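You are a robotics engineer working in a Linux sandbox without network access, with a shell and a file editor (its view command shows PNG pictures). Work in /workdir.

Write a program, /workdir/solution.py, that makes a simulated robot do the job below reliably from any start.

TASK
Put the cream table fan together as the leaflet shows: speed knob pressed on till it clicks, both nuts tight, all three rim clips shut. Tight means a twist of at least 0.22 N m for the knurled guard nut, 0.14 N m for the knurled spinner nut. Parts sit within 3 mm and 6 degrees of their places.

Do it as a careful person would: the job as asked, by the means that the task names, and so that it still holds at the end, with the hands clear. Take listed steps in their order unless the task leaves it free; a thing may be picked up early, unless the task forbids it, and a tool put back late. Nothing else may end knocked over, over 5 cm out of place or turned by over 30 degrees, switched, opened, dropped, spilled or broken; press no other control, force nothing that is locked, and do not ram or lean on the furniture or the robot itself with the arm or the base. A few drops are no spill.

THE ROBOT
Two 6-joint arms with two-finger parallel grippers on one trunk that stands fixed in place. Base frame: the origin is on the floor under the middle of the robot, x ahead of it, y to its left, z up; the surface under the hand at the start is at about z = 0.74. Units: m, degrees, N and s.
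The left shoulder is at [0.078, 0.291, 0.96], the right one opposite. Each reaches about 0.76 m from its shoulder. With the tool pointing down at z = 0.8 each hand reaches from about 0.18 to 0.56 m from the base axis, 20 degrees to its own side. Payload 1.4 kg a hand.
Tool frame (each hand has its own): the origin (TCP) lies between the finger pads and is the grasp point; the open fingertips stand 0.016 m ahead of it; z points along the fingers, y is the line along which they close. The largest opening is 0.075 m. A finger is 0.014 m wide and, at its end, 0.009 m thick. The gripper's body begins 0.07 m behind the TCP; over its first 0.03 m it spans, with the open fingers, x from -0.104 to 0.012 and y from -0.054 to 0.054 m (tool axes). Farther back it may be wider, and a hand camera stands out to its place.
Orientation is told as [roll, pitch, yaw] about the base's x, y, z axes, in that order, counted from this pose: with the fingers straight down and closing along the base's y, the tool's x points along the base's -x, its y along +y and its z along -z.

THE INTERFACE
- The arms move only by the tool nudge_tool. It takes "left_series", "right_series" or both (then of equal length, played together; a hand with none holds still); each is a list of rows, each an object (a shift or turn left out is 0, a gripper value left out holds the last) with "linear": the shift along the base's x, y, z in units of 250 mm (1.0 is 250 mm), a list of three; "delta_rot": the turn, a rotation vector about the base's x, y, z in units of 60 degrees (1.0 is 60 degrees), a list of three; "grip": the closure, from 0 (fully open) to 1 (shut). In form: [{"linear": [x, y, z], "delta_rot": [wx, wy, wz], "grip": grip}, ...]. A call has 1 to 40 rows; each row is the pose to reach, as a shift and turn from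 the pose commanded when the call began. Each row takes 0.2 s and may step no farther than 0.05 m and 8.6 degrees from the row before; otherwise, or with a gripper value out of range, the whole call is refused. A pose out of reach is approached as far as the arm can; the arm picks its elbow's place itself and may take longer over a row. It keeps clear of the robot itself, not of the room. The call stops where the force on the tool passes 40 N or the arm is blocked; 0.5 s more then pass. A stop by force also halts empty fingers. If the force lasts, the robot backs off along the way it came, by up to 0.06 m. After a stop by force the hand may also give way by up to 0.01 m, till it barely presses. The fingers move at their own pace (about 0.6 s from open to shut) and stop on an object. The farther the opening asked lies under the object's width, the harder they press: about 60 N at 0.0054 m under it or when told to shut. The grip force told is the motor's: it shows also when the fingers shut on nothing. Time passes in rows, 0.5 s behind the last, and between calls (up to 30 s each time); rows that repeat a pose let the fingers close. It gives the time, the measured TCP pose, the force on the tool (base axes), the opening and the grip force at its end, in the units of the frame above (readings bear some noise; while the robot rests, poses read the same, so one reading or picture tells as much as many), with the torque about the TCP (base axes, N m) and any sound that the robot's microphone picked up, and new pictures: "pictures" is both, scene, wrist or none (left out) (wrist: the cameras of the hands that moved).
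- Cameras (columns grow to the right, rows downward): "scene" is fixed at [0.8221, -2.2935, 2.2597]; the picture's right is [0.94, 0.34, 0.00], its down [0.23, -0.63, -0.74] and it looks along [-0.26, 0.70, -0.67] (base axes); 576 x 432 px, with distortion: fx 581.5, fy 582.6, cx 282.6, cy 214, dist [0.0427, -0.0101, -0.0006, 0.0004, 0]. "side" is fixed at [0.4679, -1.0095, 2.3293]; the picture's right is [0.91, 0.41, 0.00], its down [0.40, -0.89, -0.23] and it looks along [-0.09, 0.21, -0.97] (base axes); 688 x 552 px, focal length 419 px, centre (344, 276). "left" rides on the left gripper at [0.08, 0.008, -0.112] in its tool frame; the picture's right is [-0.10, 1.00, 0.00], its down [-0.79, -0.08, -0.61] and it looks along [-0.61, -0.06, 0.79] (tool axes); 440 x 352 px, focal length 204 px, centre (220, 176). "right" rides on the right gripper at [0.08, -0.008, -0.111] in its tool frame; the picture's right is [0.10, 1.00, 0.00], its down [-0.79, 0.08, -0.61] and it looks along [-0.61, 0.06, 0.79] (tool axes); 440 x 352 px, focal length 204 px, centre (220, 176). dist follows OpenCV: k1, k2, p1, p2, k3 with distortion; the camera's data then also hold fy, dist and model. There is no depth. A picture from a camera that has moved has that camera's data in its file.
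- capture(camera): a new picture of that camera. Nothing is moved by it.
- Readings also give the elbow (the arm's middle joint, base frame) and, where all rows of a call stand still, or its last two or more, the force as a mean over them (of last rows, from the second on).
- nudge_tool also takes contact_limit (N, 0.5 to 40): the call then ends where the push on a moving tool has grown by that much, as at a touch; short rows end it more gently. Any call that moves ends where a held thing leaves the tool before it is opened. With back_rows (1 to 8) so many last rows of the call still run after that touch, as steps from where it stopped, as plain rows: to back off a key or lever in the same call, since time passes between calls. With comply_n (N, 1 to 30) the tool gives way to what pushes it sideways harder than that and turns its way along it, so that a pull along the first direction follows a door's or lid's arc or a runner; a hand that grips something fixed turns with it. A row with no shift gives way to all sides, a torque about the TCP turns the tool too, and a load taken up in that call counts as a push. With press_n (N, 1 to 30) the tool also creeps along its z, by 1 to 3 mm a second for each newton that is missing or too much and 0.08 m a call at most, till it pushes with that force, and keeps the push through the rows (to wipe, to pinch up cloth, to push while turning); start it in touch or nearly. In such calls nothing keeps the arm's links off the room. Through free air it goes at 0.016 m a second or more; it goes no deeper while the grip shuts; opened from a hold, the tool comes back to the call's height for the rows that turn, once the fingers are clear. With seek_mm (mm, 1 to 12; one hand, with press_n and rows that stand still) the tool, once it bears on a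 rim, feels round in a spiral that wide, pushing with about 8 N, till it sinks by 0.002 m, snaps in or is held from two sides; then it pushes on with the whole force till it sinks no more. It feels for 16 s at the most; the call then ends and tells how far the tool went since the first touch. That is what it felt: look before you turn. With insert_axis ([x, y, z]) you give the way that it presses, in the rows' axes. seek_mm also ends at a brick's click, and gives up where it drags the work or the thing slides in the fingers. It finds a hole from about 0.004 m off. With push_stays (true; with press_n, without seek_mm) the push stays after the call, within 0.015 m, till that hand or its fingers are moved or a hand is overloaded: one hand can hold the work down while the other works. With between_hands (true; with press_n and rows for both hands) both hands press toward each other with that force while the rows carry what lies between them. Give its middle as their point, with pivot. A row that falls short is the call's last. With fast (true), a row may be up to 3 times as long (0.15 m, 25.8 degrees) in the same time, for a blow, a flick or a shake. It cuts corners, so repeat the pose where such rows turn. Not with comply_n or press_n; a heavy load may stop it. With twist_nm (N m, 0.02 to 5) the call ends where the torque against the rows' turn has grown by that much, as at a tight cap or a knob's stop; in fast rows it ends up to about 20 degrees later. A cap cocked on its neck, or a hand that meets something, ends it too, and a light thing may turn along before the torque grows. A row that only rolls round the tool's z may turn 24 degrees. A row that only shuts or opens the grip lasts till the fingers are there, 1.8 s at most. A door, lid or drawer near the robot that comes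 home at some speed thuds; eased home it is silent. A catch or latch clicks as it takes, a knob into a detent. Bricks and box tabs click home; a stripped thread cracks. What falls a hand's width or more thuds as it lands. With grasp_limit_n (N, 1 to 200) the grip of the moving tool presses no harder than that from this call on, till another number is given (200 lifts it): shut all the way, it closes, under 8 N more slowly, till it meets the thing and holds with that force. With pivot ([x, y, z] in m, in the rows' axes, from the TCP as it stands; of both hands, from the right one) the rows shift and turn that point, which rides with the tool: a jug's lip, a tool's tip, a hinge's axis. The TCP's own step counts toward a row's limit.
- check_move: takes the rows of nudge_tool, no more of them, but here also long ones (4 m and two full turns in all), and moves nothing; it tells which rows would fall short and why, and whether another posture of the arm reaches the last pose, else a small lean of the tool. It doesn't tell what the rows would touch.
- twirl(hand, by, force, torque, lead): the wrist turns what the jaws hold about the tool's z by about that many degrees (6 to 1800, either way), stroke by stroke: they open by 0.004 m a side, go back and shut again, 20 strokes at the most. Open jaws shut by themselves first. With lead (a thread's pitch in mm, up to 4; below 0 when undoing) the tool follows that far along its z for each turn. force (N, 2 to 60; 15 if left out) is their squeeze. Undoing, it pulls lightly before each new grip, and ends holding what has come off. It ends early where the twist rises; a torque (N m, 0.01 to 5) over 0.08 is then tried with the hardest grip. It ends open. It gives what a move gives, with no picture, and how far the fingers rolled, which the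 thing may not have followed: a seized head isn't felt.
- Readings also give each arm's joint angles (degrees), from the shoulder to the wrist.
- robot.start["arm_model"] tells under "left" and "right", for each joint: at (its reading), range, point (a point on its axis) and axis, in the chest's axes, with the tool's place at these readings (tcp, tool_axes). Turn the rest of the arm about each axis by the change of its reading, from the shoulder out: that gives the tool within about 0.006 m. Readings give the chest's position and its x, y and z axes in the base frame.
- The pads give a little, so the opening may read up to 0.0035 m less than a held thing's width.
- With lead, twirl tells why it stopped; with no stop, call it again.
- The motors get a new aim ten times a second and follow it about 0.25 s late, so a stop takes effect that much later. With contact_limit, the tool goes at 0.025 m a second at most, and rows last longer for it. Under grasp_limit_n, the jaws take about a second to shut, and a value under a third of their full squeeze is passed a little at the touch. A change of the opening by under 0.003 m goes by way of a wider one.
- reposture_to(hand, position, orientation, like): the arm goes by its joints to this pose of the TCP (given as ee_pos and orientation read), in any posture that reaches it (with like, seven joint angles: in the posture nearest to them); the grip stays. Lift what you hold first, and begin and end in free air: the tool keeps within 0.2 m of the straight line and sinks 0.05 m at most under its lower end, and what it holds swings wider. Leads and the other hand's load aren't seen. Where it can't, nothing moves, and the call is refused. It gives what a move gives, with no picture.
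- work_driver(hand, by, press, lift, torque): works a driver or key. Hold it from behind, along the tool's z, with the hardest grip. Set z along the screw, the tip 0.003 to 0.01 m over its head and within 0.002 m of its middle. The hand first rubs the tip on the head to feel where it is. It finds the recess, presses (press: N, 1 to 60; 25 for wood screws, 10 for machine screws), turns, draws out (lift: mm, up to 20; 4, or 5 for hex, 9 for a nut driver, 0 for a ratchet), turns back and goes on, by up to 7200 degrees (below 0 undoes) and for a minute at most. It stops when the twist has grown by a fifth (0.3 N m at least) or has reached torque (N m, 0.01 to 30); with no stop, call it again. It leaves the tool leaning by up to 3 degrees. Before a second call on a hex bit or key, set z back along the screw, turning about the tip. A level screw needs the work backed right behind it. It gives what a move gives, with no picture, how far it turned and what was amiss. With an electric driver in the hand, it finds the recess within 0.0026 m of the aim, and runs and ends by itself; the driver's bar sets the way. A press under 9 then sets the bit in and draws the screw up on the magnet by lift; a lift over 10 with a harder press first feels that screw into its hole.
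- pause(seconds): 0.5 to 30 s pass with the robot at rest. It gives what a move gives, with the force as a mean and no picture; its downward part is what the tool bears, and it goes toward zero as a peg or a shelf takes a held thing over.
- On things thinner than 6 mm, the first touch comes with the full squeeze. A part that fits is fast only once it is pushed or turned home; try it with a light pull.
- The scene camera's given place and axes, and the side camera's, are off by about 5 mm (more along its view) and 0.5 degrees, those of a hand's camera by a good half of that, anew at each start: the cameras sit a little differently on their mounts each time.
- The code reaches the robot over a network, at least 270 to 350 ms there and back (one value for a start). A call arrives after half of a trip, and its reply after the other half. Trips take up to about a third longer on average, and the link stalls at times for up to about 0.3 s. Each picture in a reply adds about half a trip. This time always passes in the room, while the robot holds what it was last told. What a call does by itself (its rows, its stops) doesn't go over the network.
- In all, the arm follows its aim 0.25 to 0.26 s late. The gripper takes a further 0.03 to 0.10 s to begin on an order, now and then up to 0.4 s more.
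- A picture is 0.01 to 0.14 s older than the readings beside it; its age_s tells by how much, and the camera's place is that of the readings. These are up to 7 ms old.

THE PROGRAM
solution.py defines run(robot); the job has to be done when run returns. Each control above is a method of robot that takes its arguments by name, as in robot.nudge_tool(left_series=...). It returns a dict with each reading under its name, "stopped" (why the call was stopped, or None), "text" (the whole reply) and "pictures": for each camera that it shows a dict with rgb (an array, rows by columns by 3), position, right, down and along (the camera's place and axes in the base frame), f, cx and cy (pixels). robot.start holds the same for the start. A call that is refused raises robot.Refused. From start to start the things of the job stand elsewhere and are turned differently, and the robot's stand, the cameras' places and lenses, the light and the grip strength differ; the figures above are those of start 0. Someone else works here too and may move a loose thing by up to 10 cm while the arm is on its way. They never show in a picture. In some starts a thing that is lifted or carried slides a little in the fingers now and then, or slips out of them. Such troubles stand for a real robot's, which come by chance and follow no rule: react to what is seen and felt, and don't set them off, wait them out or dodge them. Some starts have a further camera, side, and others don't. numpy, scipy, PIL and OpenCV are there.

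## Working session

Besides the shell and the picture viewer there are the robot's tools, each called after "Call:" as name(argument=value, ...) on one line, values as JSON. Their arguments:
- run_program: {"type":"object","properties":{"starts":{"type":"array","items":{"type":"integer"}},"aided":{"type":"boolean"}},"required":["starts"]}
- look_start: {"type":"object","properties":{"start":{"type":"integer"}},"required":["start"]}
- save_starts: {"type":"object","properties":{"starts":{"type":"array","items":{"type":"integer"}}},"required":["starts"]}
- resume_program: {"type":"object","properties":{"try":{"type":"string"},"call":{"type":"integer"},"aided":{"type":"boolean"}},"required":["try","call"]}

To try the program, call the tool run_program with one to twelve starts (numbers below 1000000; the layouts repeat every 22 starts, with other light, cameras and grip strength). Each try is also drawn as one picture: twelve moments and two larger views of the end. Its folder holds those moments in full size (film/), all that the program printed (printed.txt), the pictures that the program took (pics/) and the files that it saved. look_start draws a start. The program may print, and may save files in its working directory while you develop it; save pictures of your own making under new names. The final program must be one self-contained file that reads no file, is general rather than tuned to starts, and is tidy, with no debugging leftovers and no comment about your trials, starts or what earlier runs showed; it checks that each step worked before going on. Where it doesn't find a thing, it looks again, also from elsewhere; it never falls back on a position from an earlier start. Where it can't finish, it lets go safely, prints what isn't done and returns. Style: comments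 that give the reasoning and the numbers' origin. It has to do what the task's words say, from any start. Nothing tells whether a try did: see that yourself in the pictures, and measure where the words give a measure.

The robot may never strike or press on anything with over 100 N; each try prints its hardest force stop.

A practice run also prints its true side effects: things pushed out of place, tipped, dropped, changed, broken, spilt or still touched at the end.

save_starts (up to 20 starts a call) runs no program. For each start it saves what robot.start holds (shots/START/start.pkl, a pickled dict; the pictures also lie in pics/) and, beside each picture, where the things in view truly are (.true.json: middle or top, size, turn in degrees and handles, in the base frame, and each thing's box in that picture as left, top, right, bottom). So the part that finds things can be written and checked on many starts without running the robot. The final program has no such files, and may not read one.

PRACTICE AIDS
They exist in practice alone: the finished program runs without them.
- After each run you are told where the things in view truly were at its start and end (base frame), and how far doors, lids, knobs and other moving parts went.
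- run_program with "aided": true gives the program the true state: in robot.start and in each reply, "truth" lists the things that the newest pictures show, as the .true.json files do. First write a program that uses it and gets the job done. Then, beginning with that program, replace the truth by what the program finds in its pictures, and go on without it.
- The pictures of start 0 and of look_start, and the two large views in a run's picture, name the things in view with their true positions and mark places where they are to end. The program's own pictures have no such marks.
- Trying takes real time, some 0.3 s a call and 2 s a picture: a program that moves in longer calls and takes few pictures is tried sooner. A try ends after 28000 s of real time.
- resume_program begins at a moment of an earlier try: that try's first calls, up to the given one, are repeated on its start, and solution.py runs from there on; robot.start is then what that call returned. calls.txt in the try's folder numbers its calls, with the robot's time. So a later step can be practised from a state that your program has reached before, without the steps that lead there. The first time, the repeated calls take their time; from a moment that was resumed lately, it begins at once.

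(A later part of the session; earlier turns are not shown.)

```bash
cd /workdir; ls; ls runs | tail -20; wc -l src/*; for d in runs/043_*; do echo "=== $d"; grep -h "XX\|DROPPED\|RESULT" $d/trace.txt | cut -c1-220 | head -20; done
```

```text
dev
pics
runs
shots
solution.py
src
start0
042_start224
042_start225
042_start226
042_start227
042_start228
042_start229
042_start230
042_start231
043_start252
043_start253
043_start254
043_start255
043_start256
043_start257
043_start258
043_start259
043_start260
043_start261
043_start262
043_start263
   326 src/a_base.py
   193 src/b_calib.py
   205 src/c_move.py
   177 src/d_fit.py
    77 src/d_tint.py
    73 src/d_unknown.py
   192 src/e_shapes.py
   217 src/f_plan.py
   304 src/g_find.py
   396 src/h_carry.py
   554 src/i_build.py
  2714 total
=== runs/043_start252
  96   216         DROPPED speed knob at [535.    5.5 785.9] from fan [  1.  -98.5  45.6] None
  97   217         XX settle the speed knob has slipped out of the fingers
  97   217       XX align the speed knob has slipped out of the fingers
  97   217     XX bring the speed knob has slipped out of the fingers
  97   217   XX put_on the speed knob has slipped out of the fingers
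  97   217 XX fit_knob the speed knob has slipped out of the fingers
 225   524     RESULT ok speed knob
 226   528       DROPPED speed knob at [535.7   7.7 814. ] from fan [   1.9 -100.7   73.7] None
 227   529       XX go the speed knob has slipped out of the fingers
 227   529     XX bring the speed knob has slipped out of the fingers
 227   529   XX put_on the speed knob has slipped out of the fingers
 227   529 XX fit_knob the speed knob has slipped out of the fingers
 265   618     RESULT ok speed knob
 266   618       XX set_down the left hand finds no free way to [0.561 0.184 0.799]
 266   618     XX clear_hands the left hand finds no free way to [0.561 0.184 0.799]
=== runs/043_start253
  95   203     DROPPED speed knob at [ 410.8 -140.9  777. ] from fan [  0.6 -97.8  36.6] None
  96   204   XX put_on the speed knob has slipped out of the fingers
  96   204 XX fit_knob the speed knob has slipped out of the fingers
 131   279     RESULT ok speed knob
 134   286       DROPPED speed knob at [ 410.4 -140.6  795.7] from fan [  0.1 -97.9  55.4] None
 135   288       XX go the speed knob has slipped out of the fingers
 135   288     XX bring the speed knob has slipped out of the fingers
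 135   288   XX put_on the speed knob has slipped out of the fingers
 135   288 XX fit_knob the speed knob has slipped out of the fingers
 163   352     RESULT ok speed knob
 164   352       XX set_down the right hand finds no free way to [0.369 0.258 0.799]
 164   352     XX clear_hands the right hand finds no free way to [0.369 0.258 0.799]
=== runs/043_start254
  88   195       DROPPED speed knob at [ 429.2 -102.   796.6] from fan [ -0.8 -96.2  56.6] None
  89   196     XX bring the speed knob has slipped out of the fingers
  89   196   XX put_on the speed knob has slipped out of the fingers
  89   196 XX fit_knob the speed knob has slipped out of the fingers
 136   321     RESULT ok speed knob
 148   344     DROPPED speed knob at [ 428.1 -103.8  777. ] from fan [ -0.  -98.1  36.7] None
 149   346   XX put_on the speed knob has slipped out of the fingers
 149   346 XX fit_knob the speed knob has slipped out of the fingers
 187   432     RESULT ok speed knob
 284   636             DROPPED guard nut at [508.1 -42.7 910.3] from fan [ -0.9   1.3 170.2] None
 285   637             XX settle the guard nut has slipped out of the fingers
 285   637           XX align the guard nut has slipped out of the fingers
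 285   637         XX bring the guard nut has slipped out of the fingers
 285   637       XX start_nut the guard nut has slipped out of the fingers
 285   637     XX fit_guard_nut the guard nut has slipped out of the fingers
 395   904         XX pick_out no hand gets at the guard nut
 395   904       XX fetch no hand gets at the guard nut
 395   904     XX fit_guard_nut no hand gets at the guard nut
 485  1130     XX find_again the guard nut is not to be seen
 575  1350     XX find_again the guard nut is not to be seen
=== runs/043_start255
 116   243         DROPPED speed knob at [ 467.  -211.6  784.3] from fan [ -0.3 -98.4  44.7] None
 117   244         XX settle the speed knob has slipped out of the fingers
 117   244       XX align the speed knob has slipped out of the fingers
 117   244     XX bring the speed knob has slipped out of the fingers
 117   244   XX put_on the speed knob has slipped out of the fingers
 117   244 XX fit_knob the speed knob has slipped out of the fingers
 146   312     RESULT ok speed knob
 160   337         DROPPED speed knob at [ 463.3 -211.1  781.8] from fan [ -3.6 -99.9  41.9] None
 161   338         XX settle the speed knob has slipped out of the fingers
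 161   338       XX align the speed knob has slipped out of the fingers
 161   338     XX bring the speed knob has slipped out of the fingers
 161   338   XX put_on the speed knob has slipped out of the fingers
 161   338 XX fit_knob the speed knob has slipped out of the fingers
 190   408     RESULT ok speed knob
 191   408       XX set_down the right hand finds no free way to [0.541 0.062 0.798]
 191   408     XX clear_hands the right hand finds no free way to [0.541 0.062 0.798]
=== runs/043_start256
  85   183       DROPPED speed knob at [531.2  28.9 772. ] from fan [-12.3 124.6  32. ] None
  86   184       XX go the speed knob has slipped out of the fingers
  86   184     XX bring the speed knob has slipped out of the fingers
  86   184   XX put_on the speed knob has slipped out of the fingers
  86   184 XX fit_knob the speed knob has slipped out of the fingers
 120   259     RESULT ok speed knob
 135   290         DROPPED speed knob at [ 372.2 -124.6  782.4] from fan [ -1.8 -96.5  42.4] None
 136   292         XX settle the speed knob has slipped out of the fingers
 136   292       XX align the speed knob has slipped out of the fingers
 136   292     XX bring the speed knob has slipped out of the fingers
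 136   292   XX put_on the speed knob has slipped out of the fingers
 136   292 XX fit_knob the speed knob has slipped out of the fingers
 169   390         XX pick the fingers do not get round the speed knob
 169   390       XX relay the fingers do not get round the speed knob
 169   390     XX fetch the fingers do not get round the speed knob
 169   390   XX put_on the fingers do not get round the speed knob
 169   390 XX fit_knob the fingers do not get round the speed knob
 214   525     XX fetch no hand could carry the speed knob to the fan from where it was
 214   525   XX put_on no hand could carry the speed knob to the fan from where it was
 214   525 XX fit_knob no hand could carry the speed knob to the fan from where it was
=== runs/043_start257
  97   206         DROPPED speed knob at [ 395.9 -100.7  784.4] from fan [  -1.3 -100.3   44.6] None
  98   207         XX settle the speed knob has slipped out of the fingers
  98   207       XX align the speed knob has slipped out of the fingers
  98   207     XX bring the speed knob has slipped out of the fingers
  98   207   XX put_on the speed knob has slipped out of the fingers
  98   207 XX fit_knob the speed knob has slipped out of the fingers
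 128   278     RESULT ok speed knob
 130   282       DROPPED speed knob at [382.  -96.8 809.3] from fan [ -14.5 -106.1   69.5] None
 131   284       XX go the speed knob has slipped out of the fingers
 131   284     XX bring the speed knob has slipped out of the fingers
 131   284   XX put_on the speed knob has slipped out of the fingers
 131   284 XX fit_knob the speed knob has slipped out of the fingers
 251   575     RESULT ok speed knob
 307   689           DROPPED guard nut at [459.4 -24.1 957.7] from fan [ -1.   -0.5 216.9] None
 308   690           XX go the guard nut has slipped out of the fingers
 308   690         XX bring the guard nut has slipped out of the fingers
 308   690       XX start_nut the guard nut has slipped out of the fingers
 308   690     XX fit_guard_nut the guard nut has slipped out of the fingers
 341   762         RESULT ok guard nut
 342   762           XX set_down the right hand finds no free way to [0.471 0.31  0.8  ]
=== runs/043_start258
  98   212         DROPPED speed knob at [ 395.6 -105.5  776.5] from fan [ -0.7 -97.9  36.9] None
  99   213         XX settle the speed knob has slipped out of the fingers
  99   213       XX align the speed knob has slipped out of the fingers
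  99   213     XX bring the speed knob has slipped out of the fingers
  99   213   XX put_on the speed knob has slipped out of the fingers
  99   213 XX fit_knob the speed knob has slipped out of the fingers
 205   459     RESULT ok speed knob
 217   483         DROPPED speed knob at [ 395.6 -103.3  778.7] from fan [ -1.9 -97.   38.4] None
 218   484         XX settle the speed knob has slipped out of the fingers
 218   484       XX align the speed knob has slipped out of the fingers
 218   484     XX bring the speed knob has slipped out of the fingers
 218   484   XX put_on the speed knob has slipped out of the fingers
 218   484 XX fit_knob the speed knob has slipped out of the fingers
 249   563     RESULT ok speed knob
 292   663           DROPPED rear guard at [513.9 -94.3 999. ] from fan [ 79.5 -10.8 258.7] thud
 293   664           XX go the rear guard has slipped out of the fingers
 293   664         XX bring the rear guard has slipped out of the fingers
 293   664       XX put_on the rear guard has slipped out of the fingers
 293   664     XX fit_rear_guard the rear guard has slipped out of the fingers
 338   782         RESULT ok rear guard
=== runs/043_start259
  98   213         DROPPED speed knob at [ 468.7 -207.5  776.6] from fan [  0.8 -96.1  37.3] None
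  99   214         XX settle the speed knob has slipped out of the fingers
  99   214       XX align the speed knob has slipped out of the fingers
  99   214     XX bring the speed knob has slipped out of the fingers
  99   214   XX put_on the speed knob has slipped out of the fingers
  99   214 XX fit_knob the speed knob has slipped out of the fingers
 134   292     RESULT ok speed knob
 141   306       DROPPED speed knob at [ 464.8 -207.7  795.9] from fan [ -0.9 -99.3  55.5] None
 142   307       XX settle the speed knob has slipped out of the fingers
 142   307     XX bring the speed knob has slipped out of the fingers
 142   307   XX put_on the speed knob has slipped out of the fingers
 142   307 XX fit_knob the speed knob has slipped out of the fingers
 271   622     RESULT ok speed knob
 353   793           DROPPED guard nut at [ 526.9 -150.7  984.1] from fan [  1.1 -15.2 243. ] None
 354   795           XX go the guard nut has slipped out of the fingers
 354   795         XX bring the guard nut has slipped out of the fingers
 354   795       XX start_nut the guard nut has slipped out of the fingers
 354   795     XX fit_guard_nut the guard nut has slipped out of the fingers
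 419   943         RESULT ok guard nut
 506  1123                 DROPPED propeller at [ 539.6 -138.9  965.3] from fan [  0.1   2.  224.3] None
=== runs/043_start260
  89   198       DROPPED speed knob at [ 467.8 -217.4  812. ] from fan [  -1.7 -103.6   72. ] thud, thud
  90   199       XX go the speed knob has slipped out of the fingers
  90   199     XX bring the speed knob has slipped out of the fingers
  90   199   XX put_on the speed knob has slipped out of the fingers
  90   199 XX fit_knob the speed knob has slipped out of the fingers
  94   204 RESULT failed speed knob
 116   250         DROPPED rear guard at [ 540.  -136.1  918.5] from fan [  0.5   3.  178.4] None
 117   251         XX settle the rear guard has slipped out of the fingers
 117   251       XX align the rear guard has slipped out of the fingers
 117   251     XX bring the rear guard has slipped out of the fingers
 117   251   XX put_on the rear guard has slipped out of the fingers
 117   251 XX fit_rear_guard the rear guard has slipped out of the fingers
 209   454 XX find_again the rear guard is not to be seen
 298   636 XX find_again the rear guard is not to be seen
 300   636 RESULT failed rear guard
=== runs/043_start261
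  89   190       DROPPED speed knob at [ 385.4 -110.   799.1] from fan [  0.3 -98.1  59.2] None
  90   191       XX settle the speed knob has slipped out of the fingers
  90   191     XX bring the speed knob has slipped out of the fingers
  90   191   XX put_on the speed knob has slipped out of the fingers
  90   191 XX fit_knob the speed knob has slipped out of the fingers
 214   488     RESULT ok speed knob
 216   494       DROPPED speed knob at [457.2  38.7 967.5] from fan [-71.8  50.4 227.6] thud
 217   495       XX go the speed knob has slipped out of the fingers
 217   495     XX bring the speed knob has slipped out of the fingers
 217   495   XX put_on the speed knob has slipped out of the fingers
 217   495 XX fit_knob the speed knob has slipped out of the fingers
 270   616     RESULT ok speed knob
 335   748           DROPPED guard nut at [463.  -50.2 915.8] from fan [  1.1   0.2 174. ] None
 336   749         XX bring the guard nut has slipped out of the fingers
 336   749       XX start_nut the guard nut has slipped out of the fingers
 336   749     XX fit_guard_nut the guard nut has slipped out of the fingers
 369   842         RESULT ok guard nut
 371   846           XX set_down the right hand finds no free way to [0.503 0.167 0.802]
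 371   846         XX clear_hands the right hand finds no free way to [0.503 0.167 0.802]
=== runs/043_start262
 115   256         DROPPED speed knob at [ 436.9 -201.3  784.1] from fan [  0.4 -98.6  44. ] thud
 116   258         XX settle the speed knob has slipped out of the fingers
 116   258       XX align the speed knob has slipped out of the fingers
 116   258     XX bring the speed knob has slipped out of the fingers
 116   258   XX put_on the speed knob has slipped out of the fingers
 116   258 XX fit_knob the speed knob has slipped out of the fingers
 121   268 RESULT failed speed knob
 142   316       DROPPED rear guard at [ 498.4 -124.1  922.1] from fan [ -1.2   0.3 180.6] None
 143   318     XX bring the rear guard has slipped out of the fingers
 143   318   XX put_on the rear guard has slipped out of the fingers
 143   318 XX fit_rear_guard the rear guard has slipped out of the fingers
 168   383         XX confirm the rear guard is not where it was
 168   383       XX pick the rear guard is not where it was
 168   383     XX fetch the rear guard is not where it was
 168   383   XX put_on the rear guard is not where it was
 168   383 XX fit_rear_guard the rear guard is not where it was
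 192   444         XX confirm the rear guard is not where it was
 192   444       XX pick the rear guard is not where it was
 192   444     XX fetch the rear guard is not where it was
 192   444   XX put_on the rear guard is not where it was
=== runs/043_start263
  84   185       DROPPED speed knob at [468.2 132.  807.9] from fan [ 136.9 -151.    67.9] None
  85   186       XX go the speed knob has slipped out of the fingers
  85   186     XX bring the speed knob has slipped out of the fingers
  85   186   XX put_on the speed knob has slipped out of the fingers
  85   186 XX fit_knob the speed knob has slipped out of the fingers
 161   399     RESULT ok speed knob
 163   404       DROPPED speed knob at [397.2 -77.7 919.3] from fan [ 39.5  47.8 179.3] thud
 164   406       XX go the speed knob has slipped out of the fingers
 164   406     XX bring the speed knob has slipped out of the fingers
 164   406   XX put_on the speed knob has slipped out of the fingers
 164   406 XX fit_knob the speed knob has slipped out of the fingers
 218   559     RESULT ok speed knob
 248   623           DROPPED rear guard at [461.7 -68.2 976.6] from fan [ -1.5  -5.4 235.5] None
 249   624           XX settle the rear guard has slipped out of the fingers
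 249   624         XX bring the rear guard has slipped out of the fingers
 249   624       XX put_on the rear guard has slipped out of the fingers
 249   624     XX fit_rear_guard the rear guard has slipped out of the fingers
 344   831     XX find_again the rear guard is not to be seen
 430  1055     XX find_again the rear guard is not to be seen
 432  1055     RESULT failed rear guard
```

```bash
cd /workdir; cat dev/gym.py; cat dev/trace.py
```

```text
# ======== practice: let parts fall at random moments of their carries
class Skip(BaseException): pass
LOST=99
_rec=Rec.__getattr__
T.drops={}; T.rowgrip=None; T.count=None; T.open=None; T.bad=0
_bplay=Body.play
_cplay=Carrier.play
def _drop(s,arm,p,R,k):
    part=s.held(arm); T.count=None; T.drops[part.name]-=1; T.rowgrip=k,max(0,1-(arm.width+0.006)/OPEN); T.open=part; T.bad=0
    j=np.minimum(np.arange(k+3),len(p)-1); r=_bplay(s,arm,p[j],R[j]); say('DROPPED',part.name,'at',mm(part.p),'from fan',mm(relative(s.fan.pose,part.pose)[0]),r.get('heard'))
    part.grip=Grip(0.2); _cplay(s,arm,p[j[-1:]],R[j[-1:]],None if part is s.rear else 0.0)
def _dplay(s,arm,p,R,width=None,**o):
    if s.held(arm) and T.count is not None:
        if T.count<len(p): _drop(s,arm,p,R,T.count)
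        T.count-=len(p)
    return _cplay(s,arm,p,R,width,**o)
Fitter.play=_dplay
def _drec(s,name):
    f=_rec(s,name)
    def g(**kw):
        if T.rowgrip and name=='nudge_tool':
            k,grip=T.rowgrip; T.rowgrip=None
            for row in (kw.get('left_series') or kw['right_series'])[k:]: row['grip']=grip
        return f(**kw)
    return g
Rec.__getattr__=_drec
_bring=Fitter.bring
def _db(s,arm,*a):
    part=s.held(arm)
    if T.open: say('RESULT ok',part.name); T.open=None
    if not T.drops.get(part.name):
        if part.small: raise Skip
        return _bring(s,arm,*a)
    T.count=int(T.rng.integers(2,75))
    try:
        _bring(s,arm,*a); _drop(s,arm,np.array([arm.aim[0]]),np.array([arm.aim[1]]),0)
    finally: T.count=None
Fitter.bring=_db
_fa=Fitter.find_again
def _dfa(s,thing):
    x=T.truth.get(NAMES[thing.name]); T.bad+=1
    if x['centre'][2]<0.6 or T.bad>5 or (x['tilt']>120 and not thing.small): raise Skip
    try: return _fa(s,thing)
    except Trouble: T.bad+=2; raise
Fitter.find_again=_dfa
def _gym(robot):
    s=Fitter(robot); s.take_stock()
    for part,step in ((s.knob,s.fit_knob),(s.rear,s.fit_rear_guard),(s.nut,s.fit_guard_nut),(s.propeller,s.fit_propeller),(s.spinner,s.fit_spinner),(s.front,s.fit_front_guard)):
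        if not T.drops[part.name] and part not in (s.rear,s.propeller): continue
        try: s.persist(step,9)
        except (Skip,Trouble): pass
        if T.open:
            tell_truth(s,[part]); say('RESULT failed',part.name); T.open=None
            if not part.small: return
            x=T.truth[NAMES[part.name]]; a,sh=T.frame
            if not part.holder: part.pose,part.strayed=(spin(a)@x['centre']+sh-part.middle,np.eye(3)),False
            if norm((part.p-s.fan.p)[:2])<0.09 and part.p[2]>0.87: return
        try: s.clear_hands()
        except Trouble: return
_run=_gym; _run2=run
def run(robot):
    seed=int(abs(robot.start['pictures']['scene']['position'][0])*1e5); T.rng=np.random.default_rng(seed)
    T.drops=PLAN(T.rng); print(T.drops); _run2(robot)


# ======== development tracing (not part of the final program)
import pickle as _pickle, time as _time, traceback as _tb
NAMES={'fan':'cream table fan','speed knob':'speed knob','rear guard':'rear guard','guard nut':'knurled guard nut','propeller':'blue propeller','spinner nut':'knurled spinner nut','front guard':'front guard'}
np.set_printoptions(linewidth=220,suppress=True,precision=3)
def mm(v): return (np.asarray(v,float)*1000).round(1)
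class T:
    out=None; depth=0; n=0; clock=0; truth={}; fresh=set(); frame=None; b=None; hook=None
def say(*a):
    print('%4d %5.0f '%(T.n,T.clock)+'  '*T.depth+' '.join(str(x) for x in a),file=T.out,flush=True)
def extra(r):
    return ' | '.join(l for l in r['text'].split('\n') if l.strip() and not l.startswith(('left_','right_','chest','clock','left joints','right joints','truth')))[:300]
class Rec:
    def __init__(s,robot,file):
        s.r=robot; s.Refused=robot.Refused; s.start=robot.start; s.f=file; T.n=-1; s.keep('start',{},s.start)
    def keep(s,name,kw,r):
        T.n+=1; T.clock=r.get('clock',T.clock)
        if s.f:
            d=dict(r); d['pictures']={c:{k:v for k,v in p.items() if k!='rgb'} for c,p in (r.get('pictures') or {}).items()}
            _pickle.dump((name,kw,d),s.f); s.f.flush()
        t=r.get('truth') or []
        if isinstance(t,dict): t=t.get('things',[])
        T.fresh=(T.fresh if name=='capture' else set())|({x['name'] for x in t} if r.get('pictures') else set())
        for x in t: T.truth[x['name']]=x
        if name=='nudge_tool':
            e=extra(r); h='left' if 'left_series' in kw else 'right'
            if e or r['stopped']: say('!!',h,r['stopped'],'|',e,'F',r[h+'_wrist_force'],'T',r[h+'_torque'])
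        if T.hook: T.hook()
    def __getattr__(s,name):
        def f(**kw):
            r=getattr(s.r,name)(**kw); s.keep(name,kw,r); return r
        return f
def raw_truth(t):
    x=T.truth.get(NAMES[t.name])
    if not x: return None
    c=np.array(x['centre'])
    if t.name=='fan': c=c+0.03*heading(x['yaw']+90)
    return np.r_[c[:2],x['foot_top_z'][0]],x['yaw']+(6 if t.name=='propeller' else 0),x['tilt']
def true_of(t):
    r=raw_truth(t)
    if r is None or T.frame is None: return None
    a,s=T.frame; return spin(a)@r[0]+s,r[1]+a,r[2]
def vs(t):
    if t.pose is None: return 'None'
    s='%s y%.1f t%.1f'%(mm(t.p),t.yaw,t.tilt); r=true_of(t)
    if r and NAMES[t.name] in T.fresh:
        s+=' err%s'%mm(t.p-r[0])+(' y%.1f'%wrap(t.yaw-r[1],t.period) if t.period else '')+' tt%s'%r[2]
        f=T.b.fan
        if t is not f and NAMES['fan'] in T.truth and norm((t.p-f.p)[:2])<0.12 and (t.holder or t.on_fan):
            a,c=raw_truth(t),raw_truth(f); s+=' | on fan %s true %s y%.0f'%(mm(relative(f.pose,t.pose)[0]),mm(spin(-c[1])@(a[0]-c[0])),a[1]-c[1])
    return s
def brief(x):
    if isinstance(x,(Thing,Arm)): return x.name
    if isinstance(x,Plan): return 'Plan(%.2f %s row%d way%d turn%d)'%(x.mark,x.arm and x.arm.name,x.row,x.way,x.turned)
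    if isinstance(x,Drag): return 'Drag(%.2f %s %s %s)'%(x.mark,x.arm.name,mm(x.spot[:2]),mm(x.hubs[-1]-x.hubs[0]))
    if isinstance(x,(float,np.floating)): return '%.4g'%x
    if isinstance(x,np.ndarray): return str(x) if x.size<4 else '.'
    if isinstance(x,View): return 'v'
    if isinstance(x,dict): return 'stopped' if x.get('stopped') else '{}'
    if isinstance(x,(tuple,list)): return '('+','.join(map(brief,x[:7]))+')'
    if callable(x): return 'f'
    return str(x)
def traced(name,enter=False,more=None):
    if not hasattr(Fitter,name): return
    f=getattr(Fitter,name)
    def g(s,*a,**k):
        head=name+'('+','.join(map(brief,a))+')'; t0=_time.process_time()
        if enter: say(head); T.depth+=1
        try: r=f(s,*a,**k)
        except Trouble as e:
            T.depth-=enter; say('XX',name,e); raise
        T.depth-=enter; dt=_time.process_time()-t0
        if not enter or r is not None or more: say('=' if enter else head,'->',brief(r),more(s,r,*a) if more else '','cpu%.0f'%dt if dt>3 else '')
        return r
    g.__name__=name; setattr(Fitter,name,g)
for n in 'fit_knob fit_rear_guard fit_guard_nut fit_propeller fit_spinner fit_front_guard shut_clips clear_hands look_ahead fetch pick relay set_down drag find_again bring align lower feel_in lift_off put_on start_nut clip_views turn_front push_clip pick_out touch shift make_room'.split(): traced(n,True)
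for n in 'plan_drag watch settle seated is_shut measure_nut stroke_ease pusher'.split(): traced(n)
for n in 'confirm locate locate_dropped'.split(): traced(n,more=lambda s,r,t,*a:vs(t))
traced('refit',more=lambda s,r,t,*a:vs(t))
traced('track_fan',more=lambda s,r,*a:vs(s.fan))
traced('track_load',more=lambda s,r,arm,*a:vs(s.held(arm)))
traced('grip',more=lambda s,r,arm,*a:'w%s F%s'%(mm(arm.width),r[arm.name+'_grasp_force']))
traced('swing',more=lambda s,r,arm,*a:'T%s az%.0f'%(r[arm.name+'_torque'],bearing(arm.pose()[1][:,1])-90))
traced('track_clips',more=lambda s,r,*a:vs(s.front))
traced('lean_on',more=lambda s,r,arm,*a:'p%s F%s'%(mm(arm.pose()[0]),r[arm.name+'_wrist_force']))
traced('go',more=lambda s,r,arm,pose:'off%s lag%s'%(mm(arm.pose()[0]-pose[0]),mm(arm.aim[0]-arm.read[0])))
def _stock(s,r):
    if T.truth:
        ts=[t for t in s.things if raw_truth(t)]; A=np.array([raw_truth(t)[0] for t in ts]); B=np.array([t.p for t in ts]); a,b=A-A.mean(0),B-B.mean(0)
        ang=np.degrees(np.arctan2(np.cross(a,b)[:,2].sum(),(a*b)[:,:2].sum())); T.frame=ang,B.mean(0)-spin(ang)@A.mean(0); T.fresh=set(NAMES.values())
        say('frame',ang.round(2),mm(T.frame[1]))
    for t in s.things: say(t.name,vs(t))
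    return ''
traced('take_stock',True,_stock)
_fit=fit
_rd=relief_distance
def relief_distance(top):
    np.save('clutter.npy',top.astype('u1')); return _rd(top)
def dump(*x):
    if T.dump: _pickle.dump((T.n,)+x,T.dump); T.dump.flush()
def _state():
    b=T.b; ch=lambda c:(c.home,c.limits,c.points,c.axes,c.tcp,c.frame)
    return dict(things={t.name:(t.pose,t.holder and t.holder.name,t.in_hand,t.on_fan,t.strayed) for t in b.things},arms=[(ch(a.levelled),a.errors,a.q,a.trailing,a.read,a.width) for a in b.arms],
                truth=dict(T.truth),fresh=set(T.fresh),frame=T.frame,area=b.area)
def _views(views): return [{**{k:x for k,x in v.__dict__.items() if k in('q','trailing','width','read_tool','f','centre','read','p','R','n')},'hand':v.arm.name,'others':[o.astype('f4') for o in v.others]} for v in views]
_look=Fitter.look
def _l(s,arm):
    v=_look(s,arm); v.n=T.n; return v
Fitter.look=_l
def _quiet(name):
    f=getattr(Fitter,name)
    def g(s,thing,views,*a,**k):
        dump('locate',thing.name,_views(views),a,k,_state(),None); T.quiet=name
        try: return f(s,thing,views,*a,**k)
        finally: T.quiet=False
    setattr(Fitter,name,g)
_quiet('locate'); _quiet('locate_dropped')
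T.dump=None; T.quiet=False
def fit(shape,views,guess,doubt,reaches,covers=(),axes=np.eye(3),pivot=None):
    r=_fit(shape,views,guess,doubt,reaches,covers,axes,pivot); name=next((t.name for t in T.b.things if t.shape is shape),'head')
    if not T.quiet: dump('fit',name,_views(views),(guess,doubt,reaches,[c.astype('f4') for c in covers],axes),(r.pose,r.support),_state())
    if T.quiet=='locate_dropped' and r.support<0.55: return r
    say('  fit',name,len(views),'s%.2f'%r.support,mm(r.pose[0]-guess[0]),np.degrees(rotvec(r.pose[1]@guess[1].T)).round(1),*(['at',mm(r.pose[0]),r.pose[1][:,2].round(2)] if T.quiet=='locate_dropped' else []))
    return r
def tell_truth(s,things):
    if not T.truth: return
    s.robot.capture(camera='scene')
    for t in things:
        x=T.truth.get(NAMES[t.name]); f=raw_truth(s.fan)
        if x: say('TRUTH',t.name,'fresh' if x['name'] in T.fresh else 'old',x['centre'],'z',x['foot_top_z'],'yaw',x['yaw'],'tilt',x['tilt'],'from fan',mm(spin(-f[1])@(np.array(x['centre'])-f[0])))
_clear=Fitter.clear_hands
def _cl(s):
    tell_truth(s,[t for t in s.things if t.strayed or t.holder]); return _clear(s)
_cl.__name__='clear_hands'; Fitter.clear_hands=_cl
class Enough(BaseException): pass
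_again=Fitter.find_again
def _ag(s,thing):
    try:
        _again(s,thing); say('FOUND',thing.name,mm(thing.at(thing.height/2*UP)),'tilt %.0f'%thing.tilt,'from fan',mm(relative(s.fan.pose,(thing.at(thing.height/2*UP),np.eye(3)))[0])); tell_truth(s,[thing])
    except Trouble:
        T.lost+=1
        if T.truth and T.lost>=LOST:
            tell_truth(s,[thing]); raise Enough
        raise
T.lost=0; LOST=2
Fitter.find_again=_ag
_init=Fitter.__init__
def _i(s,robot): T.b=s; _init(s,robot)
Fitter.__init__=_i
def stop_after(name):
    f=getattr(Fitter,name)
    def g(s,*a):
        try: f(s,*a)
        finally: raise Enough
    g.__name__=name; setattr(Fitter,name,g)
_run=run
def run(robot):
    T.out=open('trace.txt','w'); T.dump=open('dump.pkl','wb'); t0=_time.time()
    try: _run(Rec(robot,open('log.pkl','wb')))
    except Enough: print('ended early: lost')
    finally: print('calls',T.n,'clock',T.clock,'real %.0f cpu %.0f'%(_time.time()-t0,_time.process_time()))
```

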